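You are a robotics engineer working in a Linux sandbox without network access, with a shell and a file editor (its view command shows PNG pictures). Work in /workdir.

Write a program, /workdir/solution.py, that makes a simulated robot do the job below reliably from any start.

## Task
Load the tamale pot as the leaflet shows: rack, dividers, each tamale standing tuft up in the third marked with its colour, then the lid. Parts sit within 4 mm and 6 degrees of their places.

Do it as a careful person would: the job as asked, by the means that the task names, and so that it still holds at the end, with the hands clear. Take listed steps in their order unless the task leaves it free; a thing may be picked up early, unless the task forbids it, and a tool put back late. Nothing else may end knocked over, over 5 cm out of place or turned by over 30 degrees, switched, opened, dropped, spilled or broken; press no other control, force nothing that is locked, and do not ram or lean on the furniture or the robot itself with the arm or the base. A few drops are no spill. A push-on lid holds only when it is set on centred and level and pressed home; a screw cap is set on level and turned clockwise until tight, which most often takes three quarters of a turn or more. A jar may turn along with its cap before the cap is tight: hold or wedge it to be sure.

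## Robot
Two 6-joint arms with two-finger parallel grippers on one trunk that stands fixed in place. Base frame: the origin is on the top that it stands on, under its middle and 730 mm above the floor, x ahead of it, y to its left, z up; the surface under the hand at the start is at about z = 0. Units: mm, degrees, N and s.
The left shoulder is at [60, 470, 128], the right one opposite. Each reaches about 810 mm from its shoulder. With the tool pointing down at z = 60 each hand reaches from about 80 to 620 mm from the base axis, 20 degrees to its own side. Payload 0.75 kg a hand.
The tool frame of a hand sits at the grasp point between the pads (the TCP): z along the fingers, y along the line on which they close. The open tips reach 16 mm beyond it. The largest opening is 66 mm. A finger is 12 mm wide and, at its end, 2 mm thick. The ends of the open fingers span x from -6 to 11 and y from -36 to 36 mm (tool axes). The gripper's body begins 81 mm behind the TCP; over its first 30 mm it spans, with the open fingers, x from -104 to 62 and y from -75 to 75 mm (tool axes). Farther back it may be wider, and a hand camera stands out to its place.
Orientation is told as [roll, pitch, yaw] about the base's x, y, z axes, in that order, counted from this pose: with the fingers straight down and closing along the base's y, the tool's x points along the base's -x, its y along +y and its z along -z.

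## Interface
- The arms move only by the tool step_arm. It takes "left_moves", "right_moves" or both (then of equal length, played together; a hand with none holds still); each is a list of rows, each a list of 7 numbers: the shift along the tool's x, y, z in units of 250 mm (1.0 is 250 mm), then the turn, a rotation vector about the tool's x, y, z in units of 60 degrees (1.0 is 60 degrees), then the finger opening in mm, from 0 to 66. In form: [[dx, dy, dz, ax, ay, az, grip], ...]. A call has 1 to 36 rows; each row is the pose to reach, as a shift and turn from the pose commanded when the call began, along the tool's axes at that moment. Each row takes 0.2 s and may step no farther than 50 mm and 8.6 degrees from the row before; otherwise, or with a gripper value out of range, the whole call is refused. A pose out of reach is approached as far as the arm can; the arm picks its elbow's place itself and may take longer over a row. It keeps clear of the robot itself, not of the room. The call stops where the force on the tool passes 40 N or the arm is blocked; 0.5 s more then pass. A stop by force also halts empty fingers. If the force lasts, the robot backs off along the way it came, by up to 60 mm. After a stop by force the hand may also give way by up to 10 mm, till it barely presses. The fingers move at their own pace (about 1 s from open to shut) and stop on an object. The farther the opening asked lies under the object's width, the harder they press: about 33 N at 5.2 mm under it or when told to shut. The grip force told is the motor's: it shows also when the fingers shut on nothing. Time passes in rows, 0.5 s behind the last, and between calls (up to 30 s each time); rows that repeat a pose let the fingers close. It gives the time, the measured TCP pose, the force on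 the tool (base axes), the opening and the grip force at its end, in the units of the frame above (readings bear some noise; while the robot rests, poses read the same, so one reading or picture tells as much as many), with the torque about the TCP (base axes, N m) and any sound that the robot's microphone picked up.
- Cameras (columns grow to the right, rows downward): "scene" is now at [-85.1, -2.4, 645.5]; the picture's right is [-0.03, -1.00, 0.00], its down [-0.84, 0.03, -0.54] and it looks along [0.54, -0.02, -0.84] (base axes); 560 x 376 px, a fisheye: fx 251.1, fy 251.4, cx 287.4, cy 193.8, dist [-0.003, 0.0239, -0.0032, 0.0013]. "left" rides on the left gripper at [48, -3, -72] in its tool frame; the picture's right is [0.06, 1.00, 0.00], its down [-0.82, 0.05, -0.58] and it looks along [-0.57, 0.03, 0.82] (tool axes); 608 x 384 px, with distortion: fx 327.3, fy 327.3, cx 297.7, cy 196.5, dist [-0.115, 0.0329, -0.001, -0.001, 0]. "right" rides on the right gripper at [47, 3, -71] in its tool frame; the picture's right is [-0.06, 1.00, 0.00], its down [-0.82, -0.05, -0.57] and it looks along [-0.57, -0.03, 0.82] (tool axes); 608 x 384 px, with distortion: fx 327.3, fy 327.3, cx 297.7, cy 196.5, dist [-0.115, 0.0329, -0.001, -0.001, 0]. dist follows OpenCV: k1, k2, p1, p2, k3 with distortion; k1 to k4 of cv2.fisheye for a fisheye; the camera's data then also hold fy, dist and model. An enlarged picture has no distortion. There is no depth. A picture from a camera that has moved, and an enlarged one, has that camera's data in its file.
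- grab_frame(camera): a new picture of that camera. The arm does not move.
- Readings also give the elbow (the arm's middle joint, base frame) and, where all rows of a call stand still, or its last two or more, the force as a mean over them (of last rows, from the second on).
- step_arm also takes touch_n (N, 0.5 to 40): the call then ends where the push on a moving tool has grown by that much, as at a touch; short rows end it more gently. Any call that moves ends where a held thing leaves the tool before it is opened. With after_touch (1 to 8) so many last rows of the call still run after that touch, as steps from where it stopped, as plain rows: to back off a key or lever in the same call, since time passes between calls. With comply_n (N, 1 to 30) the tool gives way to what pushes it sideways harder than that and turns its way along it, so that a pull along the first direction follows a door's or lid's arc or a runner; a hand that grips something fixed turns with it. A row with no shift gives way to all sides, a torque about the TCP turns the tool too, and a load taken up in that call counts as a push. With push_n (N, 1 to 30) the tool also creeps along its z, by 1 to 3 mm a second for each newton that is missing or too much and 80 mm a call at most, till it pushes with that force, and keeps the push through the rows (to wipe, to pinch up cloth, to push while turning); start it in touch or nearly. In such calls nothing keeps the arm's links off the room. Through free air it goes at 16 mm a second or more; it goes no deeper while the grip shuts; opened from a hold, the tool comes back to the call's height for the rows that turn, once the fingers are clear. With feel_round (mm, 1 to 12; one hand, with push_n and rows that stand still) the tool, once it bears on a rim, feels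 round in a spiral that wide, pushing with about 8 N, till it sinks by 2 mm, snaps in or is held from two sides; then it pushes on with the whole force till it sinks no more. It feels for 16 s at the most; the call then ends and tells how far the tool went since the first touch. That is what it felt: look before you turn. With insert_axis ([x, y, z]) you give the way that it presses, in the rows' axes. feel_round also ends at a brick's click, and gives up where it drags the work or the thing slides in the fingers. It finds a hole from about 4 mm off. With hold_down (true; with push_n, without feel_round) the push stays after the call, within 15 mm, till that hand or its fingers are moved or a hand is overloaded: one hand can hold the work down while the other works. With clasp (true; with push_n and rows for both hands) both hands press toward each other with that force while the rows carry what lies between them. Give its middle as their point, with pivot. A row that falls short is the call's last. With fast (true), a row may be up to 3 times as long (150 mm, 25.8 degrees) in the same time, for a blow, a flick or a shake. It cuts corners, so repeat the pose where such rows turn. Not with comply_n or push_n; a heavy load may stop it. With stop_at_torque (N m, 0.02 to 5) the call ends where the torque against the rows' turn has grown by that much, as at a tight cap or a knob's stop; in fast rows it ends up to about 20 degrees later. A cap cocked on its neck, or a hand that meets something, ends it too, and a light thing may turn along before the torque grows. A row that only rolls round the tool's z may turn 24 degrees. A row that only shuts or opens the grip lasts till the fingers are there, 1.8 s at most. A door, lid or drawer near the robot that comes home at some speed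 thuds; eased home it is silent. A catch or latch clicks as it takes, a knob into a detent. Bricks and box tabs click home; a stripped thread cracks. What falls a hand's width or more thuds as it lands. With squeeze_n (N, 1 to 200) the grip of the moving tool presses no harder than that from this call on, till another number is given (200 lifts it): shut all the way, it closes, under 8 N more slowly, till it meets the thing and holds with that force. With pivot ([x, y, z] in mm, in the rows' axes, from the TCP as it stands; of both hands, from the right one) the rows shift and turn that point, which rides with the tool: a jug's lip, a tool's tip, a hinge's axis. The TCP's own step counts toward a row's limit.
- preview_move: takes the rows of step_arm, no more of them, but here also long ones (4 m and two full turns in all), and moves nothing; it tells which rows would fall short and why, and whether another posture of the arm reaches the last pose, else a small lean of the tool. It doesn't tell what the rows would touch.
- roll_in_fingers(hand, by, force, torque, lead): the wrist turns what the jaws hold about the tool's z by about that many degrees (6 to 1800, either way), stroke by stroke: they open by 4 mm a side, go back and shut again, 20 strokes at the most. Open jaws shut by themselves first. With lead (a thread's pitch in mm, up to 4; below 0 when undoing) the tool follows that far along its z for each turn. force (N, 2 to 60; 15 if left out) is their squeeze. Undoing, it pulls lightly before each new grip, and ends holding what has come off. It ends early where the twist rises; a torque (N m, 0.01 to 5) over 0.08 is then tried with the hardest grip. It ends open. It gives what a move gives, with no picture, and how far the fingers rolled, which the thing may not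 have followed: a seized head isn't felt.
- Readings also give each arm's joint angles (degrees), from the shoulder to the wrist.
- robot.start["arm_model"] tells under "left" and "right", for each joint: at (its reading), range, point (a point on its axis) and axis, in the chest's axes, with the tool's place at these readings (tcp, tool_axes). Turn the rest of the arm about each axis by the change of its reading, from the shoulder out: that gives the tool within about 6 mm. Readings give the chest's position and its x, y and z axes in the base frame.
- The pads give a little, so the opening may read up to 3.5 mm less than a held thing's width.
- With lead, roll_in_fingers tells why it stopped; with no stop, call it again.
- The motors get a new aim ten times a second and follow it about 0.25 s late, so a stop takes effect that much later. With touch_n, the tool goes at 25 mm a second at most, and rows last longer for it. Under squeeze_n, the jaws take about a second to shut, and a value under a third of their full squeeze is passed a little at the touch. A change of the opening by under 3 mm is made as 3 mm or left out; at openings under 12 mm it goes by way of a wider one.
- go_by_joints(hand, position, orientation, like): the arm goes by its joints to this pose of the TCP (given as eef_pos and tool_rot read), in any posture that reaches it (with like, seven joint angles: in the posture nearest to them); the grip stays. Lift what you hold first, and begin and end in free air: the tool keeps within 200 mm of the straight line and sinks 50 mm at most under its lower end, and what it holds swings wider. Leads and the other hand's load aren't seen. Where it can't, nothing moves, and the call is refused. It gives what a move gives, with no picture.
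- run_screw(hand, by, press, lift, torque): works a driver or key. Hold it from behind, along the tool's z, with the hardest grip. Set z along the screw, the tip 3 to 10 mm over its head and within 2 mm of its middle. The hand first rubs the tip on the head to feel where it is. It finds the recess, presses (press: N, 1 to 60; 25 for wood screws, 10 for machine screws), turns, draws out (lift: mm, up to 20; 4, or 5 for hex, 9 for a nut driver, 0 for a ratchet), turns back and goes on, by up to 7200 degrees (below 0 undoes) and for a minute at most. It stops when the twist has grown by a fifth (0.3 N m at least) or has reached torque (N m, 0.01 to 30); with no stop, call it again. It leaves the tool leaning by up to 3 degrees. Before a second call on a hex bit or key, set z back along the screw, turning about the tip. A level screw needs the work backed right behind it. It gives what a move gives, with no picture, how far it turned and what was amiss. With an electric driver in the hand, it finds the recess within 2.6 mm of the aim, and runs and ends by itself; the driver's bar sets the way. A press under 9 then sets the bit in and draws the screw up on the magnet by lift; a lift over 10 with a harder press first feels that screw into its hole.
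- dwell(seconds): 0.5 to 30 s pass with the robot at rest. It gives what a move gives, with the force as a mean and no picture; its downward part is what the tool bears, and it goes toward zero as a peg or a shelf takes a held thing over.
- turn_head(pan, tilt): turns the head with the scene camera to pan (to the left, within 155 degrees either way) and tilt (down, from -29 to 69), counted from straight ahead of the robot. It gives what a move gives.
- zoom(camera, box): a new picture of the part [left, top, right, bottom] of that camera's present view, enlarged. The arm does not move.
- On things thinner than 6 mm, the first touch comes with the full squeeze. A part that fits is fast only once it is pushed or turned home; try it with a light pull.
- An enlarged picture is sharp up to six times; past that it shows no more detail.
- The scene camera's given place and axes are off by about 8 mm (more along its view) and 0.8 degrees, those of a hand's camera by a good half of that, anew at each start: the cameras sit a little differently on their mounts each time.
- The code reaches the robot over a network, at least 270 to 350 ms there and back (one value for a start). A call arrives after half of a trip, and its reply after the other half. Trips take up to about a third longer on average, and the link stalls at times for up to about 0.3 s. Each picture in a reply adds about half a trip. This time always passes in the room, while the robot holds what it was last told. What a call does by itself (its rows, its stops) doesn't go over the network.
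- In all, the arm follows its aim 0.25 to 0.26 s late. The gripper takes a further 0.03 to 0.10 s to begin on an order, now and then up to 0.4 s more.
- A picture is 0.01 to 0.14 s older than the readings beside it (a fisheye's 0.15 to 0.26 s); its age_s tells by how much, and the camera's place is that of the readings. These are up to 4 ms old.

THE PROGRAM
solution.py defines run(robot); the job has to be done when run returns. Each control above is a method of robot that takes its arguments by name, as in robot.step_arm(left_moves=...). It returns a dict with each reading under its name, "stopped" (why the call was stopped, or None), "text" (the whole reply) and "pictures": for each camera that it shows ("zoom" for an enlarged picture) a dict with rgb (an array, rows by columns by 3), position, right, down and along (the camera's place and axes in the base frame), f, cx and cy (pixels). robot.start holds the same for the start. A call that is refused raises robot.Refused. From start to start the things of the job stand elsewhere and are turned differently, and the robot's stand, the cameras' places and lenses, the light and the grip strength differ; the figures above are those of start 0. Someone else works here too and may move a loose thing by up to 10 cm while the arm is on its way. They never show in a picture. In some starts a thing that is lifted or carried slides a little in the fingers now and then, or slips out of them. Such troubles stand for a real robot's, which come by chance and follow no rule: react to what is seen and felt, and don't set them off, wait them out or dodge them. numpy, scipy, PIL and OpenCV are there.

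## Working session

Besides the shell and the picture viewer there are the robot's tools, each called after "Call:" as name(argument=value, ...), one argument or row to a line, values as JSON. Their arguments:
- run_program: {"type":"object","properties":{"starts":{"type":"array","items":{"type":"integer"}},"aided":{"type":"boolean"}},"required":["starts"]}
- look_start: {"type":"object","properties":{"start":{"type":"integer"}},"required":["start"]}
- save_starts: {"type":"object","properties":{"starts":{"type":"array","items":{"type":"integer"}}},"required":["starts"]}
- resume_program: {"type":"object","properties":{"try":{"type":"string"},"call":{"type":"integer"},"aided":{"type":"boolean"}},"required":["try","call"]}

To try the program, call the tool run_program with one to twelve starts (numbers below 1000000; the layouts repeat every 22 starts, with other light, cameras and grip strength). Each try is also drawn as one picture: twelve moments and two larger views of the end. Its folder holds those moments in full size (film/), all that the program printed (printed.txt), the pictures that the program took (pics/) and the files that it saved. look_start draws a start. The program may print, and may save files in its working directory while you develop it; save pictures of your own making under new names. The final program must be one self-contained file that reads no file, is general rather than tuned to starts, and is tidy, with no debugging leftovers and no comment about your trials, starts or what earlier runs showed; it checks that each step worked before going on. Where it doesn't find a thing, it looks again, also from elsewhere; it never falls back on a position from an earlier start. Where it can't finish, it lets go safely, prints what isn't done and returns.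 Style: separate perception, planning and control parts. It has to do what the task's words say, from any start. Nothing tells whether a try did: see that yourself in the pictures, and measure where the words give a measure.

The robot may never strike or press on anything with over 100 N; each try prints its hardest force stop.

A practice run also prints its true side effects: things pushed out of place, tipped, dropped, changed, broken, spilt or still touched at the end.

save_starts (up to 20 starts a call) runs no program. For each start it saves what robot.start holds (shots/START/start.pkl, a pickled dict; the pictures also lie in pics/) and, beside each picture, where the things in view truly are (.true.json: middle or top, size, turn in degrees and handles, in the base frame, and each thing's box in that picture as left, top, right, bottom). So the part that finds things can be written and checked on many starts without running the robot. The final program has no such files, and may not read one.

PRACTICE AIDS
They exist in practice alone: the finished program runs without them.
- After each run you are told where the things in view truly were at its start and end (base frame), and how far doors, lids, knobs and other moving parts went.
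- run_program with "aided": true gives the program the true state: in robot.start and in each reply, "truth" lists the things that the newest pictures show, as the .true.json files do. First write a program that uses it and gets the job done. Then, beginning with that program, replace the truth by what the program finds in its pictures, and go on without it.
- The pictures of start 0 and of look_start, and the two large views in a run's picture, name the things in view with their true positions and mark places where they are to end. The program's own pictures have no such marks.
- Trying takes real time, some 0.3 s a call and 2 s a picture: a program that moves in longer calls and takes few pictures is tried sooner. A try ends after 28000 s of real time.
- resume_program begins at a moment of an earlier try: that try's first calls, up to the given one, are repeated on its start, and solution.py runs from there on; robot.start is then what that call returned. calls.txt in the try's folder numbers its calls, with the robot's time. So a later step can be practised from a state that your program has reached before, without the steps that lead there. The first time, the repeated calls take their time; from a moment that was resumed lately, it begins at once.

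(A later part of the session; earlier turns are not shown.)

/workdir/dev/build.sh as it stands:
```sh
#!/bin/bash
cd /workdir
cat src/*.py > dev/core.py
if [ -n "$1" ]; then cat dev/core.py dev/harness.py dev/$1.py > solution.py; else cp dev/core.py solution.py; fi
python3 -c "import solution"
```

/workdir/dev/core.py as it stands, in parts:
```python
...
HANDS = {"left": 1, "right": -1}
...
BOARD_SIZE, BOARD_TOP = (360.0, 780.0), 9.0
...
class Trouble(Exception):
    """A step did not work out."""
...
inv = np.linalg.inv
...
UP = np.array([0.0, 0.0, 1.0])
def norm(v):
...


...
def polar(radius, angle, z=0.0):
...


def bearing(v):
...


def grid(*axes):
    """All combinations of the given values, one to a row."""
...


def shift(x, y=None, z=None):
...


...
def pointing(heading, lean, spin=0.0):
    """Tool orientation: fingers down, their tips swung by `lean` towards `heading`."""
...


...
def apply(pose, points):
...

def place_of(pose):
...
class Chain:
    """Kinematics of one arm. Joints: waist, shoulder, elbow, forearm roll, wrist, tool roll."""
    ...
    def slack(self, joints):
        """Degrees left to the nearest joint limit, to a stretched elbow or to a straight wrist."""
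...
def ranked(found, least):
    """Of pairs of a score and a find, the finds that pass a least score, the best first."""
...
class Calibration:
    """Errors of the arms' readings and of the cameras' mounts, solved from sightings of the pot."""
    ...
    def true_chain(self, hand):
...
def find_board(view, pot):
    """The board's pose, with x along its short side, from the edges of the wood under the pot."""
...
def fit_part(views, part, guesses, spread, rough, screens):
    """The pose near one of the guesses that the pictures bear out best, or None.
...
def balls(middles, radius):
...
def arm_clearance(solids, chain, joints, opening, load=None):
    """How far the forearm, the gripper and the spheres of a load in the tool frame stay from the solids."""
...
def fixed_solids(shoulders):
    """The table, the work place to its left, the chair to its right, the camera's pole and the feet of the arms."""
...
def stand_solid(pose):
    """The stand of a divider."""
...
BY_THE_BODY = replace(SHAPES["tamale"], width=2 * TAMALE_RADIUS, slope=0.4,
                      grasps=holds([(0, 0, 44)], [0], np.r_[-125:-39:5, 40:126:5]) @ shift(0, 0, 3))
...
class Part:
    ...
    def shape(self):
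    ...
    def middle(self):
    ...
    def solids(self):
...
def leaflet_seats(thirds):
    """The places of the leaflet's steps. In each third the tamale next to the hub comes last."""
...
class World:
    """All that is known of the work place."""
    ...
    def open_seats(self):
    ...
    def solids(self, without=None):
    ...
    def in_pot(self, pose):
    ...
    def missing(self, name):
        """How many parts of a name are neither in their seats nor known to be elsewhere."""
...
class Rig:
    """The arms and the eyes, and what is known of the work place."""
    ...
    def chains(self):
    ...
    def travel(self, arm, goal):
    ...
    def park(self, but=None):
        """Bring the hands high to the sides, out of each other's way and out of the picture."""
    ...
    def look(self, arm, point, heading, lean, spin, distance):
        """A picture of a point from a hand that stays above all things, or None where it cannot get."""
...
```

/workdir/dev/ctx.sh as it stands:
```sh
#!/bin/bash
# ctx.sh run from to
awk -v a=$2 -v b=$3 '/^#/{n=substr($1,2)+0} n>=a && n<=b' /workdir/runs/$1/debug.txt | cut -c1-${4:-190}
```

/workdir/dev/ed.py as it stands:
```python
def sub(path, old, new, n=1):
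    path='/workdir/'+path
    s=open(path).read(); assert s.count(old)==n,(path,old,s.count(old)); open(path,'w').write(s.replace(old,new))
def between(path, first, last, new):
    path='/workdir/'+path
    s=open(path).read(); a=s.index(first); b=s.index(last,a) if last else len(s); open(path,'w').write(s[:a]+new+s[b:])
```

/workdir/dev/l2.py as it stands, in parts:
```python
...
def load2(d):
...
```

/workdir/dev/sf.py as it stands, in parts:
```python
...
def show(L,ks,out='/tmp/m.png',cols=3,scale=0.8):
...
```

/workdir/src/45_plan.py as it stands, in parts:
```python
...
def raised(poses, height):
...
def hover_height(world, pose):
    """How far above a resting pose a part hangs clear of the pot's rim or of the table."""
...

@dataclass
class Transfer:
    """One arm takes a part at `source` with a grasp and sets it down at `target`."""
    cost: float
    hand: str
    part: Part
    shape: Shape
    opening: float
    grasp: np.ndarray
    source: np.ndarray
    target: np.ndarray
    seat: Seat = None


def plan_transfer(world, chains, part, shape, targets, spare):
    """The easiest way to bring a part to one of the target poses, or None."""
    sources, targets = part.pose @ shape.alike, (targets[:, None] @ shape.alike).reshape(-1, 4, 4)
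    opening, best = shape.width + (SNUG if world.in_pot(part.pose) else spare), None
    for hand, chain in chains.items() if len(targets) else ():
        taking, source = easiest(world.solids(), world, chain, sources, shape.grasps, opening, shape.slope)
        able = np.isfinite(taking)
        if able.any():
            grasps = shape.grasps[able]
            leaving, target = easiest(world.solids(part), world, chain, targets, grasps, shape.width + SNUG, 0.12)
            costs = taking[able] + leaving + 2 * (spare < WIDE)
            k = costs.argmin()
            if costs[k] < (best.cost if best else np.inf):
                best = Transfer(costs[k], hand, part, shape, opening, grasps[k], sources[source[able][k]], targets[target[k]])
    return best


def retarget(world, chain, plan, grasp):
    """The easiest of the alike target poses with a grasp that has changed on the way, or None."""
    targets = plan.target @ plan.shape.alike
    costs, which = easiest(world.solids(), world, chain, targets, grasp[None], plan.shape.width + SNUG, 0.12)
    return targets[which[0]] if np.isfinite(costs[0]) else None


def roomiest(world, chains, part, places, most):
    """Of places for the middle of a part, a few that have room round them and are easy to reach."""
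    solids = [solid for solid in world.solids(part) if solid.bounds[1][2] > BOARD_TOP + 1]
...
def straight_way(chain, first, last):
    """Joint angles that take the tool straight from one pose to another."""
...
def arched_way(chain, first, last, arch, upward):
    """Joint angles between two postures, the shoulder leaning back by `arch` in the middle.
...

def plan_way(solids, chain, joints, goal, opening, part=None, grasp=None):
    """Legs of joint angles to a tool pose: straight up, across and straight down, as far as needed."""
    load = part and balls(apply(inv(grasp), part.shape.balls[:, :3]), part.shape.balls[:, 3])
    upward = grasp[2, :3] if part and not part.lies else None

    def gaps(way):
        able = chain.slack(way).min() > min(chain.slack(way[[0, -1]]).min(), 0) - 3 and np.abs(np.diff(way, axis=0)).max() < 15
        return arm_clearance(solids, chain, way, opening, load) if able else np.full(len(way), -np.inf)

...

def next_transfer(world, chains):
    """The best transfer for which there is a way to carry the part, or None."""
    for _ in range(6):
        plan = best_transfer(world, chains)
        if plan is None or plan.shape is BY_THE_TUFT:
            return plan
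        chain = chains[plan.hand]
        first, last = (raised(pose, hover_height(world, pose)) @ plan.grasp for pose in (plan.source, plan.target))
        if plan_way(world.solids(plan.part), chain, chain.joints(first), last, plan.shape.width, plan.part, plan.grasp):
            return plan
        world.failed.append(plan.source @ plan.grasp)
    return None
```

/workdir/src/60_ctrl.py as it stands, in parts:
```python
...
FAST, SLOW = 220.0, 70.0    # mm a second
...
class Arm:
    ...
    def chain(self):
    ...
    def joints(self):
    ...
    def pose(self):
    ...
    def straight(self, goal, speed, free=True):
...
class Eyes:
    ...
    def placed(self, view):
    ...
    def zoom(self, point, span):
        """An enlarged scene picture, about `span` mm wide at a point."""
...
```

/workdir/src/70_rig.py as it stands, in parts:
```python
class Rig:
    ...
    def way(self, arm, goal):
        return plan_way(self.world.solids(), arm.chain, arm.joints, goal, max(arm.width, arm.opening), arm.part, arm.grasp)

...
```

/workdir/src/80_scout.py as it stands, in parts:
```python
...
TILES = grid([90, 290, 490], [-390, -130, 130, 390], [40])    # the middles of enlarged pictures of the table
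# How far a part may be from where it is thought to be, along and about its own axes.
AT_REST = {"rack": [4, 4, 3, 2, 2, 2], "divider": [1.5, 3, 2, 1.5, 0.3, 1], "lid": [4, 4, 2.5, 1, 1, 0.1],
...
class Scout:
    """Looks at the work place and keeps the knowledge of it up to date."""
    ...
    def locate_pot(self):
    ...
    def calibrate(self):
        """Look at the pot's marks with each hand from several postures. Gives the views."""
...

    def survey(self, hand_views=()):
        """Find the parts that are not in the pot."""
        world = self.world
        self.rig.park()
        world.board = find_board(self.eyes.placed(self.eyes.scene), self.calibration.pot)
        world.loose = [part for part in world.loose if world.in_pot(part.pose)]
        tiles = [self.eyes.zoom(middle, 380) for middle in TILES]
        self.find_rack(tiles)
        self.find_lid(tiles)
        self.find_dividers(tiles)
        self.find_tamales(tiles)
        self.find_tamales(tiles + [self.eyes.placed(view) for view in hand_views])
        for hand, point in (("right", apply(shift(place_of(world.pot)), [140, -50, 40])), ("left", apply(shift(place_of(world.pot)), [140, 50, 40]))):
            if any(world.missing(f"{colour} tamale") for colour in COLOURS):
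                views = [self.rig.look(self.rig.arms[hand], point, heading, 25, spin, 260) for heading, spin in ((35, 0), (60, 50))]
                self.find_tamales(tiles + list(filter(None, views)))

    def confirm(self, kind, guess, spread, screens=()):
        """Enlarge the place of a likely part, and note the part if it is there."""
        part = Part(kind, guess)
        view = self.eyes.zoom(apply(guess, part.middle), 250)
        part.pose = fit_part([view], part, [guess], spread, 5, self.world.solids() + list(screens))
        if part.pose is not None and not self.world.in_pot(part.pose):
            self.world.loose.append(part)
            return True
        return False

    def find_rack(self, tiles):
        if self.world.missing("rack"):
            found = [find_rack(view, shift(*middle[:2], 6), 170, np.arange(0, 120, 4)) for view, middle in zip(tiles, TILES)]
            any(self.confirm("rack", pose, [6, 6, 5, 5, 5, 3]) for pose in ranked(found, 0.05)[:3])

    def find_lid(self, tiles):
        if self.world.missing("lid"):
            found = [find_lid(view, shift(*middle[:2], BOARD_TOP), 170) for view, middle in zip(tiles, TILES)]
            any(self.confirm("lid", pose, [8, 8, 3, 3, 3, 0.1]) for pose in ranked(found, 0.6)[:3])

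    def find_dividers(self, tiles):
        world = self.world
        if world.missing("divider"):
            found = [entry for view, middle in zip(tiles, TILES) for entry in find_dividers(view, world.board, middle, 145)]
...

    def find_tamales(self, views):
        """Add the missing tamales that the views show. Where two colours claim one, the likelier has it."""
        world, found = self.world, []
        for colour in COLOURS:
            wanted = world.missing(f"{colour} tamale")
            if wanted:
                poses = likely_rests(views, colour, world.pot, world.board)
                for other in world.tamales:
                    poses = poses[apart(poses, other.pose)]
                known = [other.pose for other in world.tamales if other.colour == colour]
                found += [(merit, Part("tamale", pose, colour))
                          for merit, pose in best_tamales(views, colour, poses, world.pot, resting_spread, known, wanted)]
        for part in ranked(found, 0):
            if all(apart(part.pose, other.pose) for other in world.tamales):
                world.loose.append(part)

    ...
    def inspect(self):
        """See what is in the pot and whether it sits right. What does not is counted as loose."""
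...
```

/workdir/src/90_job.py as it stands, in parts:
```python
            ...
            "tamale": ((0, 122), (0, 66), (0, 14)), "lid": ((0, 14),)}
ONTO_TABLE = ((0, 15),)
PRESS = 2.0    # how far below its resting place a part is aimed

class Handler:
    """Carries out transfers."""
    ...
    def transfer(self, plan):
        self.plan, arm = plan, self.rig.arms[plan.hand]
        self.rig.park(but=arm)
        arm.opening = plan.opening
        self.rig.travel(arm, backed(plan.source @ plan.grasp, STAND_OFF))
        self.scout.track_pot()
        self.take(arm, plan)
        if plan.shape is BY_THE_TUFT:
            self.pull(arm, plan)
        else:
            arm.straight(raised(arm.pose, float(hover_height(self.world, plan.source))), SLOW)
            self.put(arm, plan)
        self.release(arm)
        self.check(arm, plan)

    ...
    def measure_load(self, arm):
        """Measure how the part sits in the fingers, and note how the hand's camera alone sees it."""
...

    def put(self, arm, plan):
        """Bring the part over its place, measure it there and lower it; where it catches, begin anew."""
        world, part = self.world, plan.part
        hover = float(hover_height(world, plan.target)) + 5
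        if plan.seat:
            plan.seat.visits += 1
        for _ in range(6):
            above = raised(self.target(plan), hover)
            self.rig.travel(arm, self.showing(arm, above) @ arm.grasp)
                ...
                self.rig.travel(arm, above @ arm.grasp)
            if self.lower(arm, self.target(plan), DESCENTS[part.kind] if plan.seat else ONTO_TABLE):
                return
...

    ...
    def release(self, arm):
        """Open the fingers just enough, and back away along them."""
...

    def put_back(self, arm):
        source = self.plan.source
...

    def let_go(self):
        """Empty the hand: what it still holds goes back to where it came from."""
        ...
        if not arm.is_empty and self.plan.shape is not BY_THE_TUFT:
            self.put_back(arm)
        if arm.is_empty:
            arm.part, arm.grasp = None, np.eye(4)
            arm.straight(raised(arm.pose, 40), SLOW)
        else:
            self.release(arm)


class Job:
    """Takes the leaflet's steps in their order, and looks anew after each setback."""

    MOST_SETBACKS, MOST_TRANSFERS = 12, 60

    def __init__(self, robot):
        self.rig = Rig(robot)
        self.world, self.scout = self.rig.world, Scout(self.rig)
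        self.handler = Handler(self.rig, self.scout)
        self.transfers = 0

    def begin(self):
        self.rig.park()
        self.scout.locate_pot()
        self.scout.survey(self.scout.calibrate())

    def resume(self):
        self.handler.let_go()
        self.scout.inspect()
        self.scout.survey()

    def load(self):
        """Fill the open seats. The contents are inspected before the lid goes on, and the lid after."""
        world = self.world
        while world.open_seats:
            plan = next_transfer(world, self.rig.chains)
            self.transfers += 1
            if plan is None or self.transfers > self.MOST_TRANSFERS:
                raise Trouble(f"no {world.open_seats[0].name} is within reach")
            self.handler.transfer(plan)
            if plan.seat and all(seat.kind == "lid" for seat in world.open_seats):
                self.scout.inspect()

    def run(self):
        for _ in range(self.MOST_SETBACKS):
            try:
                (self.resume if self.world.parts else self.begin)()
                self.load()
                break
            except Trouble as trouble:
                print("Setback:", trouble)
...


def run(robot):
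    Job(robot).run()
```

```bash
cd /workdir && grep -v "travel\|straight\|pot v" runs/022_start29/debug.txt | awk '/^#/{n=substr($1,2)+0} n>=425 && n<=486' | cut -c1-170; dev/ctx.sh 022_start29 472 481 150 | grep "travel\|straight"; cd dev; python3 - <<'E'
from sf import *
L=load2('/workdir/runs/022_start29')
ks=[k for k,f in enumerate(L['fits']) if 449<=f['n']<=486]
show(L,ks,cols=3,scale=0.62)
print([(k,L['fits'][k]['caller']) for k in ks])
E
```

```text
#425 657s   slid? False v150 66 0.79 true [353.  33. 150.] err [-0.2 -0.1  0.6] tilt 0.3/1
#427 660s   slid? False v151 29 0.71 true [354.  34. 100.] err [-0.4 -0.5  0.8] tilt 0.2/1
#429 664s   grip 27 {} width 26.7 force 0.1
#432 667s   fit56 check red tamale 47 0.82 x1 d [-1.  -0.8 -0.5 -0.5  1.4  0. ] true [352.  32.  89.] err [ 0.8  0.1 -2.1] tilt 1.4/0
#432 667s TAKE pink tamale left PULL cost 12.2 lean 80 [133.  74.  20.] -> [ 83. 161.  20.]
#438 681s   fit57 take pink tamale 41 1.00 x1 d [-1.5  5.1  2.7  1.   0.2  0. ] true [82. 70. 19.] err [-2.4 -3.4  4.2] tilt 91.0/90
#440 684s   fit58 take pink tamale 38 0.97 x1 d [ 0.  -0.3 -0.5 -0.1  0.4 -0. ] true [82. 70. 19.] err [-1.9 -3.1  4. ] tilt 91.3/90
#442 690s   grip 0 {'squeeze_n': 6} width 18.6 force 5.7
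#446 697s   grip 28 {} width 27.5 force 0.2
#449 700s   fit59 check pink tamale 40 0.98 x1 d [ 2.6 11.7  1.4  8.1 -0.7 -0. ] true [ 34. 147.  19.] err [-3.8 -3.8  6.8] tilt 94.8/90
#449 700s TAKE pink tamale left PULL cost 5.6 lean 70 [ 80. 140.  30.] -> [ 50. 192.  30.]
#453 705s   fit60 take pink tamale 38 0.97 x1 d [-1.1  2.8  0.1  1.6 -0.7 -0. ] true [ 34. 147.  19.] err [-4.3 -6.6  7.9] tilt 94.1/90
#455 708s   fit61 take pink tamale 42 0.98 x1 d [ 1.8 -0.3 -0.7  0.2 -0.6 -0. ] true [ 34. 147.  19.] err [-3.5 -6.4  6.2] tilt 93.5/90
#457 713s   grip 0 {'squeeze_n': 6} width 19.1 force 4.3
#461 720s   grip 28 {} width 27.8 force 0.0
#464 723s   fit62 check pink tamale 38 0.97 x1 d [-1.8  0.6  0.4  0.8 -0.6 -0. ] true [  3. 199.  19.] err [-4.4 -7.2  7.1] tilt 92.9/90
#464 723s TAKE pink tamale left  cost 3.9 lean 45 [ 49. 186.  29.] -> [270. 460.   0.]
#468 732s   fit63 take pink tamale 55 0.57 x1 d [-6.3  1.5  0.8 -1.1  3.5 -0. ] true [  3. 199.  19.] err [-4.6 -5.6  0.8] tilt 89.4/90
#470 735s   fit64 take pink tamale 58 0.59 x1 d [-0.5  0.1  0.4  0.1  0.9  0. ] true [  3. 199.  19.] err [-5.  -5.5  0.4] tilt 88.5/90
#472 740s   grip 0 {'squeeze_n': 6} width 36.2 force 4.9
#476 748s   fit65 measure_load1 pink tamale 32 0.44 x10 d [ -1.4   0.9  -2.1  -0.6 -12.3  -0. ] true [280. 461.  94.] err [-10.9  -1.3  -6. ] tilt 12.9/2
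#479 753s   fit66 measure_load1 pink tamale 31 0.39 x10 d [-2.7 -0.7 -6.4  0.5 -7.8 -0. ] true [281. 462.  97.] err [-13.   -5.  -12.8] tilt 8.2/11
#481 756s   slid? False v166 27 0.35 true [283. 464.  75.] err [-13.7  -5.4 -10.9] tilt 0.2/19
#483 760s   grip 45 {} width 45.2 force 0.1
#486 763s   fit67 check pink tamale 62 0.73 x1 d [-9.4  2.1 -2.  -0.3  0.2  0. ] true [268. 455.  50.] err [-8.1 -0.7 -2.1] tilt 0.3/0
#486 763s TAKE pink tamale left  cost 4.2 lean 15 [262. 455.  -2.] -> [292.  -0.  37.]
#473 742s     straight z 58 miss [-1.  -0.2  0.1] [ 0.1  0.4 -0.2] w 36.2 F [-0.7 -0.5 -4.8]
#475 748s     travel left [273. 462.  88.] miss [2.4 0.5 0.3] w 36.2
#478 753s     travel left [274. 463.  89.] miss [1.3 0.5 0.8] w 36.2
#480 756s     straight z 70 miss [ 0.9 -0.1 -0.8] [-0.1 -0.2 -0. ] w 36.2 F [-3.2 -1.1  0.7]
[(59, 'check'), (60, 'take'), (61, 'take'), (62, 'check'), (63, 'take'), (64, 'take'), (65, 'measure_load1'), (66, 'measure_load1'), (67, 'check')]
```

View /tmp/m.png

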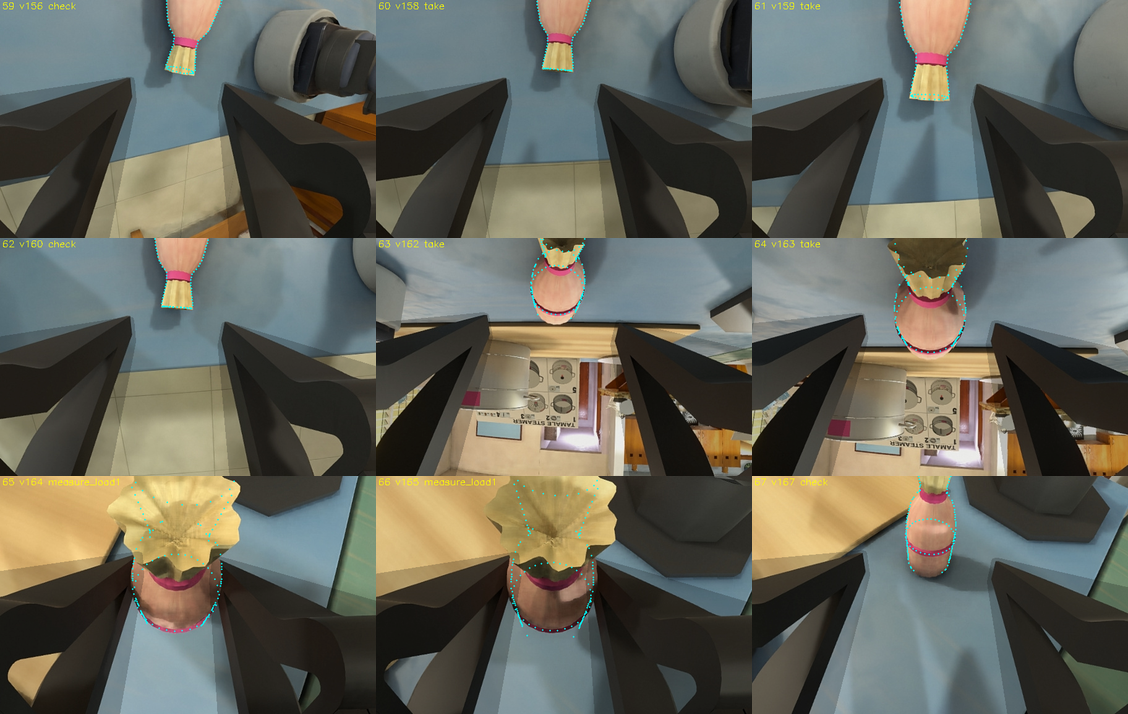

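```bash
cd /workdir/dev && export OMP_NUM_THREADS=1 && cat >> l2.py <<'E'
def unplain(W,L):
    P=lambda d: d and Part(d['kind'],d['pose'],d['colour'])
    cal=calib(L)
    w=World(fixed_solids([c.shoulder for c in cal.chains.values()]),W['pot'],W['thirds'],W['board'],list(W['stands']),[P(d) for d in W['loose']])
    w.seats=leaflet_seats(w.thirds)
    for s,d in zip(w.seats,W['seats']): s.part=P(d['part'])
    return w,{h:cal.true_chain(h) for h in HANDS}
def calib(L):
    s=L['start']; cal=Calibration({h:Chain(s['arm_model'][h],np.array(s['chest position'])) for h in HANDS},L['cal']['mounts'])
    cal.errors=L['cal']['errors']; cal.first_pot=L['cal']['first_pot']; return cal
E
cat > t49.py <<'E'
from l2 import *
L=load2('/workdir/runs/022_start29'); w,CH=unplain(L['worlds'][0][1],L); ch=CH['left']
w.loose=[p for p in w.loose if p.kind=='lid']+[Part('tamale',shift(262,455,-2),'pink')]
q=L['moves'][-1]['read']+ch.offsets; P=ch.pose(q); print(q,place_of(P),P[:3,2],ch.slack(q))
for d in ((0,0,0),(0,0,30),(0,0,60),(0,0,95),(0,0,130),(40,0,0),(0,40,0),(0,-40,0),(0,-40,40)):
    j=ch.joints(shift(d)@P); print(d,j,ch.slack(j),arm_clearance(w.solids(),ch,j[None],63),arm_clearance([],ch,j[None],63))
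print(place_of(w.pot),ch.shoulder)
E
python3 t49.py
```

```text
[-21.55  30.14  99.27  17.71 113.08  15.84] [322.45 506.71  80.62] [-0.7  -0.58 -0.43] 8.828320613944356
(0, 0, 0) [-21.55  30.14  99.27  17.71 113.08  15.84] 8.828320613944328 [0.13] [30.]
(0, 0, 30) [-21.55  26.74  98.26  18.35 117.28  17.35] 4.6282974402679855 [0.13] [30.]
(0, 0, 60) [-21.55  23.69  96.68  19.19 121.66  19.06] 0.252560754930542 [0.13] [30.]
(0, 0, 95) [-21.55  20.65  94.11  20.49 126.94  21.36] -5.02799159672611 [0.13] [30.]
(0, 0, 130) [-21.55  18.18  90.76  22.25 132.36  24.12] -10.45201915624277 [3.46] [30.]
(40, 0, 0) [-19.76  35.79  88.59  20.19 117.37  19.14] 4.537528107228894 [0.13] [30.]
(0, 40, 0) [-26.29  32.53  94.78  13.38 116.1   12.52] 5.806930982551279 [-39.87] [30.]
(0, -40, 0) [-16.48  28.27 102.75  22.21 110.24  19.16] 11.66843019136951 [17.93] [30.]
(0, -40, 40) [-16.48  23.66 101.27  23.21 115.86  21.72] 6.049483328711787 [30.] [30.]
[332.2   -0.98   9.07] [ 57.95 462.34 126.97]
```

```bash
cd /workdir && export OMP_NUM_THREADS=1 && python3 - <<'E'
import sys; sys.path.insert(0,'dev')
from ed import *
between('src/45_plan.py','def plan_way','def next_transfer','''@dataclass
class Exit:
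    """Straight legs of joint angles that lead from a pose into the open, and the room where they end."""
    legs: list
    end: np.ndarray
    room: float
    cost: float = 0.0


class Pathfinder:
    """Finds ways among solids for an arm and what it holds: out into the open, across, and in again."""

    def __init__(self, solids, chain, opening, part=None, grasp=None):
        self.solids, self.chain, self.opening = solids, chain, opening
        self.load = part and balls(apply(inv(grasp), part.shape.balls[:, :3]), part.shape.balls[:, 3])
        self.upward = grasp[2, :3] if part and not part.lies else None

    def gaps(self, way):
        slack = self.chain.slack(way)
        if slack.min() > min(slack[[0, -1]].min(), 0) - 3 and np.abs(np.diff(way, axis=0)).max() < 15:
            return arm_clearance(self.solids, self.chain, way, self.opening, self.load)
        return np.full(len(way), -np.inf)

    def extended(self, exit_, step):
        """An exit that goes on by a step, or None if that is out of reach or makes things tighter."""
        pose = self.chain.pose(exit_.end)
        way = straight_way(self.chain, pose, shift(step) @ pose)
        room = self.gaps(way)
        if not np.isfinite(room[0]) or room.min() < min(room[0], 2) - 2 or self.chain.slack(way[-1]) < 0:
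            return None
        return Exit(exit_.legs + [way], way[-1], room[-1], exit_.cost + 30 + norm(step))

    def columns(self, foot):
        """An exit, and those that go on from it straight up."""
        return [foot, *itertools.takewhile(bool, (self.extended(foot, height * UP) for height in (30, 60, 95, 130, 170)))]

    def exits(self, joints, sideways):
        here = Exit([], joints, self.gaps(np.array([joints] * 2))[0])
        steps = polar(*grid([40, 80], np.arange(0, 360, 45), [10]).T) if sideways else ()
        aside = [self.columns(foot) for foot in filter(None, (self.extended(here, step) for step in steps))]
        aside.sort(key=lambda column: -sum(exit_.room for exit_ in column))
        return [exit_ for column in [self.columns(here), *aside[:2]] for exit_ in column]

    def join(self, outs, ins):
        options = sorted(itertools.product(outs, ins, (0, 10, 20, 35)),
                         key=lambda option: option[0].cost + option[1].cost + 5 * option[2])
        tried = {}
        for margin, at_ends in ((24, 18), (18, 9), (9, 5), (3, 1)):
            for index, (first, last, arch) in enumerate(options):
                if min(first.room, last.room) < at_ends:
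                    continue
                if index not in tried:
                    across = arched_way(self.chain, first.end, last.end, arch, self.upward)
                    tried[index] = across, self.gaps(across)
                across, room = tried[index]
                tcp = place_of(self.chain.pose(across))
                from_ends = np.minimum(norm(tcp - tcp[0]), norm(tcp - tcp[-1]))
                if (room > np.minimum(at_ends - 1 + 0.1 * from_ends, margin)).all():
                    return first.legs + [across] + [leg[::-1] for leg in last.legs[::-1]]
        return None

    def way(self, joints, goal):
        """Legs of joint angles from a posture to a tool pose, or None."""
        goal = self.chain.joints(goal)
        ways = (self.join(self.exits(joints, first), self.exits(goal, last))
                for first, last in ((False, False), (True, False), (False, True)))
        return next(filter(None, ways), None)


''')
sub('src/45_plan.py','''        if plan_way(world.solids(plan.part), chain, chain.joints(first), last, plan.shape.width, plan.part, plan.grasp):''',
'''        if Pathfinder(world.solids(plan.part), chain, plan.shape.width, plan.part, plan.grasp).way(chain.joints(first), last):''')
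sub('src/70_rig.py','''        return plan_way(self.world.solids(), arm.chain, arm.joints, goal, max(arm.width, arm.opening), arm.part, arm.grasp)''',
'''        finder = Pathfinder(self.world.solids(), arm.chain, max(arm.width, arm.opening), arm.part, arm.grasp)
        return finder.way(arm.joints, goal)''')
sub('dev/p1.py','PARK={','def plan_way(s,ch,q,goal,op,p=None,g=None): return Pathfinder(s,ch,op,p,g).way(q,goal)\nPARK={')
E
dev/build.sh none; cd dev; cat >> t49.py <<'E'
t=time.time(); way=Pathfinder(w.solids(),ch,63).way(q,shift(300,560,340)@pointing(20,10)); print([place_of(ch.pose(l[-1])) for l in way],time.time()-t)
L=load2('/workdir/runs/022_start53'); w,CH=unplain(L['worlds'][1][1],L); t=time.time(); pl=next_transfer(w,CH); print(pl.cost,pl.hand,time.time()-t); ch=CH[pl.hand]
way=Pathfinder(w.solids(pl.part),ch,32,pl.part,pl.grasp).way(ch.joints(raised(pl.source,35)@pl.grasp),raised(pl.target,hover_height(w,pl.target))@pl.grasp); print(place_of(pl.source@pl.grasp),[place_of(ch.pose(l[-1])) for l in way])
E
python3 t49.py | tail -3
```

```text
[array([322.45, 466.71,  90.62]), array([300., 560., 340.])] 0.183821439743042
3.2206030193131197 left 0.5537385940551758
[265.59 184.07 113.61] [array([265.59, 264.07, 158.61]), array([330.15,   0.98, 264.91])]
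```

```bash
cd /workdir && export OMP_NUM_THREADS=1 && python3 - <<'E'
import sys; sys.path.insert(0,'dev')
from ed import *
between('src/80_scout.py','    def survey(self','    def find_tamales(self','''    def survey(self, hand_views=()):
        """Find the parts that are not in the pot: from the head, and those that are hidden from the hands."""
        world = self.world
        self.rig.park()
        world.board = find_board(self.eyes.placed(self.eyes.scene), self.calibration.pot)
        world.loose = [part for part in world.loose if world.in_pot(part.pose)]
        tiles = [self.eyes.zoom(middle, 380) for middle in TILES]
        self.find_metal_parts(list(zip(tiles, TILES)))
        self.find_tamales(tiles)
        self.find_tamales(tiles + [self.eyes.placed(view) for view in hand_views])
        for point in (*(place_of(world.pot) + BEHIND_POT), *CORNERS):
            if not any(world.missing(seat.name) for seat in world.seats):
                break
            arm = self.rig.arms["left" if point[1] > 0 else "right"]
            heading = abs(bearing(point - arm.chain.shoulder))
            looks = [self.rig.look(arm, point, heading + swing, 25, spin, 260) for swing, spin in ((-10, 0), (15, 50))]
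            views = list(filter(None, looks))
            self.find_metal_parts([(view, point) for view in views])
            self.find_tamales(tiles + views)

    def confirm(self, kind, guess, view, spread, screens=()):
        """Note a likely part if an enlarged picture bears it out, or else the hand's picture that showed it."""
        part = Part(kind, guess)
        for witness in [self.eyes.zoom(apply(guess, part.middle), 250)] + [view] * (view.camera != "scene"):
            part.pose = fit_part([witness], part, [guess], spread, 5, self.world.solids() + list(screens))
            if part.pose is not None and not self.world.in_pot(part.pose):
                self.world.loose.append(part)
                return True
        return False

    def find_metal_parts(self, sights):
        """Add the rack, the lid and the dividers if they are missing. Each sight is a view and its middle."""
        world = self.world

        def likely(kind, search, least):
            found = [(score, (pose, view)) for view, middle in sights * bool(world.missing(kind))
                     for score, pose in search(view, shift(*middle[:2], BOARD_TOP))]
            return itertools.takewhile(lambda _: world.missing(kind), ranked(found, least))

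        for pose, view in likely("rack", lambda view, near: [find_rack(view, raised(near, -3), 170, np.arange(0, 120, 4))], 0.05):
            self.confirm("rack", pose, view, [6, 6, 5, 5, 5, 3])
        for pose, view in likely("lid", lambda view, near: [find_lid(view, near, 170)], 0.6):
            self.confirm("lid", pose, view, [8, 8, 3, 3, 3, 0.1])
        for pose, view in likely("divider", lambda view, near: find_dividers(view, world.board, place_of(near), 145), 0.7):
            new = all(norm(place_of(pose - part.pose)) > 40 for part in world.loose) and not world.in_pot(pose)
            if new and self.confirm("divider", pose, view, [4, 4, 0.3, 2, 0.3, 1], [stand_solid(pose)]):
                world.stands = [stand for stand in world.stands if norm(place_of(stand - pose)) > 30] + [world.loose[-1].pose]

''')
sub('src/80_scout.py','''# How far a part may be from''','''BEHIND_POT = grid([140], [-50, 50], [30])                     # where the head's view is blocked
CORNERS = grid([520, 200], [-330, 330], [40])
# How far a part may be from''')
between('src/90_job.py','    def put_back(self','    def let_go','''    def set_down(self, arm, pose):
        """Bring the part over a place of rest and lower it until it bears."""
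        self.rig.travel(arm, raised(pose, float(hover_height(self.world, pose))) @ arm.grasp)
        if self.plan.shape is not BY_THE_BODY:
            with contextlib.suppress(Trouble):
                self.measure_load(arm)
        for height in (22, 14, 7, 2, -PRESS):
            if arm.is_empty:
                raise Trouble(f"the {arm.part.name} has slipped")
            arm.straight(raised(pose, height) @ arm.grasp, SLOW, free=False)
            if place_of(arm.held_pose - pose)[2] > height + 5:
                break

''')
sub('src/90_job.py','''            self.put_back(arm)
        if arm.is_empty:
            arm.part, arm.grasp = None, np.eye(4)
            arm.straight(raised(arm.pose, 40), SLOW)
        else:
            self.release(arm)
''','''            self.set_down(arm, self.plan.source)
        if arm.is_empty:
            arm.part, arm.grasp = None, np.eye(4)
            arm.straight(raised(arm.pose, 40), SLOW)
        else:
            self.release(arm)
''')
sub('src/90_job.py','''            self.put(arm, plan)
        self.release(arm)''','''            self.put_in(arm, plan) if plan.seat else self.set_down(arm, plan.target)
        self.release(arm)''')
sub('src/90_job.py','''    def put(self, arm, plan):
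        """Bring the part over its place, measure it there and lower it; where it catches, begin anew."""''','''    def put_in(self, arm, plan):
        """Bring the part over its seat, measure it there and lower it; where it catches, begin anew."""''')
sub('src/90_job.py','''        if plan.seat:
            plan.seat.visits += 1
''','''        plan.seat.visits += 1
''')
sub('src/90_job.py','DESCENTS[part.kind] if plan.seat else ONTO_TABLE','DESCENTS[part.kind]')
sub('src/90_job.py','ONTO_TABLE = ((0, 15),)\n','')
between('src/90_job.py','class Job:','def run(robot)','''class Job:
    """Takes the leaflet's steps in their order, and looks anew after each setback."""

    MOST_SETBACKS, MOST_IDLE_ROUNDS, MOST_TRANSFERS = 20, 3, 60

    def __init__(self, robot):
        self.rig = Rig(robot)
        self.world, self.scout = self.rig.world, Scout(self.rig)
        self.handler = Handler(self.rig, self.scout)
        self.transfers = self.idle_rounds = 0

    def begin(self):
        self.rig.park()
        self.scout.locate_pot()
        self.scout.survey(self.scout.calibrate())

    def resume(self):
        self.handler.let_go()
        self.scout.inspect()
        self.scout.survey()

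    def load(self):
        """Fill the open seats. The contents are inspected before the lid goes on, and the lid after."""
        world = self.world
        while world.open_seats and self.transfers < self.MOST_TRANSFERS:
            plan = next_transfer(world, self.rig.chains)
            if plan is None:
                self.idle_rounds += 1
                raise Trouble(f"no {world.open_seats[0].name} is within reach")
            self.transfers, self.idle_rounds = self.transfers + 1, 0
            self.handler.transfer(plan)
            if plan.seat and all(seat.kind == "lid" for seat in world.open_seats):
                self.scout.inspect()

    def run(self):
        for _ in range(self.MOST_SETBACKS):
            try:
                (self.resume if self.world.parts else self.begin)()
                self.load()
                break
            except Trouble as trouble:
                print("Setback:", trouble)
            if self.idle_rounds == self.MOST_IDLE_ROUNDS:
                break
        for step in (self.handler.let_go, self.rig.park):
            with contextlib.suppress(Trouble):
                step()
        left = [seat.name for seat in self.world.seats if not seat.part] if self.world.seats else ["everything"]
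        print("Not done, not in place: " + ", ".join(left) if left else "Done: the pot is loaded and the lid is on.")


''')
E
dev/build.sh none; sed -n '/def transfer/,/def take/p' src/90_job.py
```

```text
    def transfer(self, plan):
        self.plan, arm = plan, self.rig.arms[plan.hand]
        self.rig.park(but=arm)
        arm.opening = plan.opening
        self.rig.travel(arm, backed(plan.source @ plan.grasp, STAND_OFF))
        self.scout.track_pot()
        self.take(arm, plan)
        if plan.shape is BY_THE_TUFT:
            self.pull(arm, plan)
        else:
            arm.straight(raised(arm.pose, float(hover_height(self.world, plan.source))), SLOW)
            self.put_in(arm, plan) if plan.seat else self.set_down(arm, plan.target)
        self.release(arm)
        self.check(arm, plan)

    def take(self, arm, plan):
```

```bash
cd /workdir && ls && wc -l src/*.py && cat dev/build.sh && cat src/90_job.py
```

```text
dev
pics
runs
shots
solution.py
src
start0
    46 src/00_head.py
   198 src/10_geom.py
   243 src/20_view.py
   114 src/22_pot.py
   165 src/24_tamale.py
   158 src/26_parts.py
   221 src/40_shapes.py
   293 src/45_plan.py
   171 src/60_ctrl.py
    48 src/70_rig.py
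   183 src/80_scout.py
   252 src/90_job.py
  2092 total
#!/bin/bash
cd /workdir
cat src/*.py > dev/core.py
if [ -n "$1" ]; then cat dev/core.py dev/harness.py dev/$1.py > solution.py; else cp dev/core.py solution.py; fi
python3 -c "import solution"
# ======================================================================================
# The job: moving the parts
# ======================================================================================

# The stops on a part's way down into its seat: how far it is drawn in from the wall, and its height.
DESCENTS = {"rack": ((0, 125), (0, 107), (0, 93), (0, 76)), "divider": ((3, 124), (3, 104), (0, 90), (0, 74)),
            "tamale": ((0, 122), (0, 66), (0, 14)), "lid": ((0, 14),)}
PRESS = 2.0    # how far below its resting place a part is aimed


class Handler:
    """Carries out transfers."""

    def __init__(self, rig, scout):
        self.rig, self.scout, self.world, self.eyes = rig, scout, rig.world, rig.eyes
        self.plan = self.seen_grasp = None

    def transfer(self, plan):
        self.plan, arm = plan, self.rig.arms[plan.hand]
        self.rig.park(but=arm)
        arm.opening = plan.opening
        self.rig.travel(arm, backed(plan.source @ plan.grasp, STAND_OFF))
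        self.scout.track_pot()
        self.take(arm, plan)
        if plan.shape is BY_THE_TUFT:
            self.pull(arm, plan)
        else:
            arm.straight(raised(arm.pose, float(hover_height(self.world, plan.source))), SLOW)
            self.put_in(arm, plan) if plan.seat else self.set_down(arm, plan.target)
        self.release(arm)
        self.check(arm, plan)

    def take(self, arm, plan):
        """Close in on the part under the eye of the hand's camera, and grip it."""
        part, world, start = plan.part, self.world, arm.pose
        spread = IN_SEAT[part.kind] if world.in_pot(part.pose) else AT_REST["lying" if part.lies else part.kind]
        try:
            for distance in (0.4 * STAND_OFF, 0):
                guesses = [plan.source, *shift(polar(9.0, np.arange(0, 360, 90))) @ plan.source]
                seen = fit_part([self.eyes.from_hand(arm)], part, guesses, spread, 6, world.solids(part))
                if seen is None:
                    raise Trouble(f"the {part.name} is not where it was")
                plan.source = seen
                arm.straight(backed(seen @ plan.grasp, distance), SLOW)
            arm.settle(plan.source @ plan.grasp, 1.8)
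            arm.grip(0, squeeze_n=plan.shape.squeeze)
            if arm.is_empty or not -7 < arm.width - plan.shape.width < 5:
                raise Trouble(f"the fingers did not get hold of the {part.name}")
        except Trouble:
            world.failed.append(plan.source @ plan.grasp)
            arm.grip(plan.opening)
            arm.straight(start, SLOW)
            raise
        world.loose.remove(part)
        part.trail += (plan.source,)
        arm.part, arm.grasp = part, inv(plan.source) @ arm.pose

    def pull(self, arm, plan):
        tool = shift(place_of(plan.target @ plan.grasp - arm.pose) * [1, 1, 0]) @ arm.pose
        for goal in (raised(arm.pose, 6), raised(tool, 6), tool):
            arm.straight(goal, SLOW, free=False)

    def check_hold(self, arm):
        if arm.is_empty or arm.width < self.plan.shape.width - 8:
            raise Trouble(f"the {arm.part.name} has slipped")

    def measure_load(self, arm):
        """Measure how the part sits in the fingers, and note how the hand's camera alone sees it."""
        self.check_hold(arm)
        part, solids = arm.part, self.world.solids()
        views = [self.eyes.from_hand(arm)]
        if self.world.in_pot(arm.held_pose):
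            views.append(self.eyes.without(arm, self.eyes.zoom(apply(arm.held_pose, 20 * UP), 270)))
        slides = shift(0, 0, PINCH) @ turn("y", [0, -12, 12, -24, 24]) @ shift(0, 0, -PINCH)
        guesses = [raised(arm.pose @ slide @ inv(arm.grasp), -drop) for drop in (0, 9) for slide in slides]
        for count in range(len(views), 0, -1):
            seen = fit_part(views[:count], part, guesses, IN_HAND[part.kind], 7, solids)
            if seen is not None:
                arm.grasp = inv(seen) @ arm.pose
                self.seen_grasp = inv(fitter(part)(views[:1], seen, IN_HAND[part.kind], 7).pose) @ arm.pose
                return
        raise Trouble(f"the {part.name} does not sit in the fingers as it should")

    def has_slid(self, arm):
        """Whether the hand's camera sees the part elsewhere in the fingers than when it was measured."""
        self.check_hold(arm)
        part, view, before = arm.part, self.eyes.from_hand(arm), arm.pose @ inv(self.seen_grasp)
        view.screens = self.world.solids()
        fit, middle = fitter(part)([view], before, IN_HAND[part.kind], 7), apply(before, part.middle)
        across = np.cross(apply(fit.pose, part.middle) - middle, view.towards(middle))
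        return norm(across) > 3.5 or fit.share < 0.3 and part.kind != "divider"

    def target(self, plan):
        """Where the part is to go, with the pot as it stands now."""
        if not plan.seat:
            return plan.target
        place = self.world.pot @ plan.seat.pose
        return min(place @ plan.shape.alike, key=lambda pose: norm(pose[:3, 0] - plan.target[:3, 0]))

    def put_in(self, arm, plan):
        """Bring the part over its seat, measure it there and lower it; where it catches, begin anew."""
        world, part = self.world, plan.part
        hover = float(hover_height(world, plan.target)) + 5
        plan.seat.visits += 1
        for _ in range(6):
            above = raised(self.target(plan), hover)
            self.rig.travel(arm, self.showing(arm, above) @ arm.grasp)
            self.measure_load(arm)
            if norm(to_step(inv(plan.grasp) @ arm.grasp) * [0.4, 0.4, 0.4, 1, 1, 1]) > 9:
                target = retarget(world, arm.chain, plan, arm.grasp)
                if target is None:
                    raise Trouble(f"the {part.name} has slid too far in the fingers")
                plan.target, plan.grasp = target, arm.grasp
                continue
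            if part.kind == "divider":
                self.rig.travel(arm, above @ arm.grasp)
            if self.lower(arm, self.target(plan), DESCENTS[part.kind]):
                return
            arm.straight(raised(arm.pose, place_of(above - arm.held_pose)[2]), SLOW, free=False)
            self.scout.track_pot()
        raise Trouble(f"the {part.name} does not go into its place")

    def showing(self, arm, pose):
        """A pose near the given one in which the scene camera sees a divider's face."""
        if arm.part.kind != "divider" or abs(pose[0, 1]) > 0.5:
            return pose
        middle = shift(place_of(self.world.pot))
        return min(middle @ turn("z", [-60, 60]) @ inv(middle) @ pose,
                   key=lambda turned: np.abs(arm.chain.joints(turned @ arm.grasp)[3:]).sum())

    def lower(self, arm, target, stops):
        """Lower the part stop by stop. Gives whether it came down without catching or sliding."""
        inwards = unit(place_of(self.world.pot - target) * [1, 1, 0])
        for inset, height in (*stops, (0, -PRESS)):
            goal = shift(inset * inwards + height * UP) @ target
            arm.straight(goal @ arm.grasp, SLOW, free=height > 0)
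            lag = place_of(arm.held_pose)[2] - max(place_of(goal)[2], place_of(target)[2])
            if lag > 8 or lag > 4.5 and arm.force[2] > 7:
                return False
            if height > 0:
                arm.settle(goal, 1.5)
                if self.has_slid(arm):
                    return False
        return True

    def release(self, arm):
        """Open the fingers just enough, and back away along them."""
        part = arm.part
        arm.grip(arm.width + SNUG)
        part.pose, arm.part, arm.grasp = arm.held_pose, None, np.eye(4)
        self.world.loose.append(part)
        arm.straight(backed(arm.pose, 0.4 * STAND_OFF), SLOW, free=False)
        arm.opening = max(arm.opening, self.plan.opening)
        arm.straight(backed(arm.pose, 0.6 * STAND_OFF), FAST)

    def check(self, arm, plan):
        """See that the part has stayed where it was put."""
        world, part, place = self.world, plan.part, self.target(plan)
        spread = IN_SEAT[part.kind] if plan.seat else AT_REST["lying" if part.lies else part.kind]
        guess = place if plan.shape is not BY_THE_TUFT else part.pose
        seen = fit_part([self.eyes.from_hand(arm)], part, [guess], spread, 6, world.solids(part))
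        if seen is None:
            raise Trouble(f"the {part.name} is not seen where it was put")
        part.pose = seen
        if plan.seat:
            distance, angle = off_seat(part, place)
            if distance > 7 or angle > 7:
                raise Trouble(f"the {part.name} does not sit right")
            world.loose.remove(part)
            part.pose, plan.seat.part = blend(place, seen, [0.5])[0], part

    def set_down(self, arm, pose):
        """Bring the part over a place of rest and lower it until it bears."""
        self.rig.travel(arm, raised(pose, float(hover_height(self.world, pose))) @ arm.grasp)
        if self.plan.shape is not BY_THE_BODY:
            with contextlib.suppress(Trouble):
                self.measure_load(arm)
        for height in (22, 14, 7, 2, -PRESS):
            if arm.is_empty:
                raise Trouble(f"the {arm.part.name} has slipped")
            arm.straight(raised(pose, height) @ arm.grasp, SLOW, free=False)
            if place_of(arm.held_pose - pose)[2] > height + 5:
                break

    def let_go(self):
        """Empty the hand: what it still holds goes back to where it came from."""
        arm = self.plan and self.rig.arms[self.plan.hand]
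        if not arm or not arm.part:
            return
        arm.rest()
        if not arm.is_empty and self.plan.shape is not BY_THE_TUFT:
            self.set_down(arm, self.plan.source)
        if arm.is_empty:
            arm.part, arm.grasp = None, np.eye(4)
            arm.straight(raised(arm.pose, 40), SLOW)
        else:
            self.release(arm)


class Job:
    """Takes the leaflet's steps in their order, and looks anew after each setback."""

    MOST_SETBACKS, MOST_IDLE_ROUNDS, MOST_TRANSFERS = 20, 3, 60

    def __init__(self, robot):
        self.rig = Rig(robot)
        self.world, self.scout = self.rig.world, Scout(self.rig)
        self.handler = Handler(self.rig, self.scout)
        self.transfers = self.idle_rounds = 0

    def begin(self):
        self.rig.park()
        self.scout.locate_pot()
        self.scout.survey(self.scout.calibrate())

    def resume(self):
        self.handler.let_go()
        self.scout.inspect()
        self.scout.survey()

    def load(self):
        """Fill the open seats. The contents are inspected before the lid goes on, and the lid after."""
        world = self.world
        while world.open_seats and self.transfers < self.MOST_TRANSFERS:
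            plan = next_transfer(world, self.rig.chains)
            if plan is None:
                self.idle_rounds += 1
                raise Trouble(f"no {world.open_seats[0].name} is within reach")
            self.transfers, self.idle_rounds = self.transfers + 1, 0
            self.handler.transfer(plan)
            if plan.seat and all(seat.kind == "lid" for seat in world.open_seats):
                self.scout.inspect()

    def run(self):
        for _ in range(self.MOST_SETBACKS):
            try:
                (self.resume if self.world.parts else self.begin)()
                self.load()
                break
            except Trouble as trouble:
                print("Setback:", trouble)
            if self.idle_rounds == self.MOST_IDLE_ROUNDS:
                break
        for step in (self.handler.let_go, self.rig.park):
            with contextlib.suppress(Trouble):
                step()
        left = [seat.name for seat in self.world.seats if not seat.part] if self.world.seats else ["everything"]
        print("Not done, not in place: " + ", ".join(left) if left else "Done: the pot is loaded and the lid is on.")


def run(robot):
    Job(robot).run()
```

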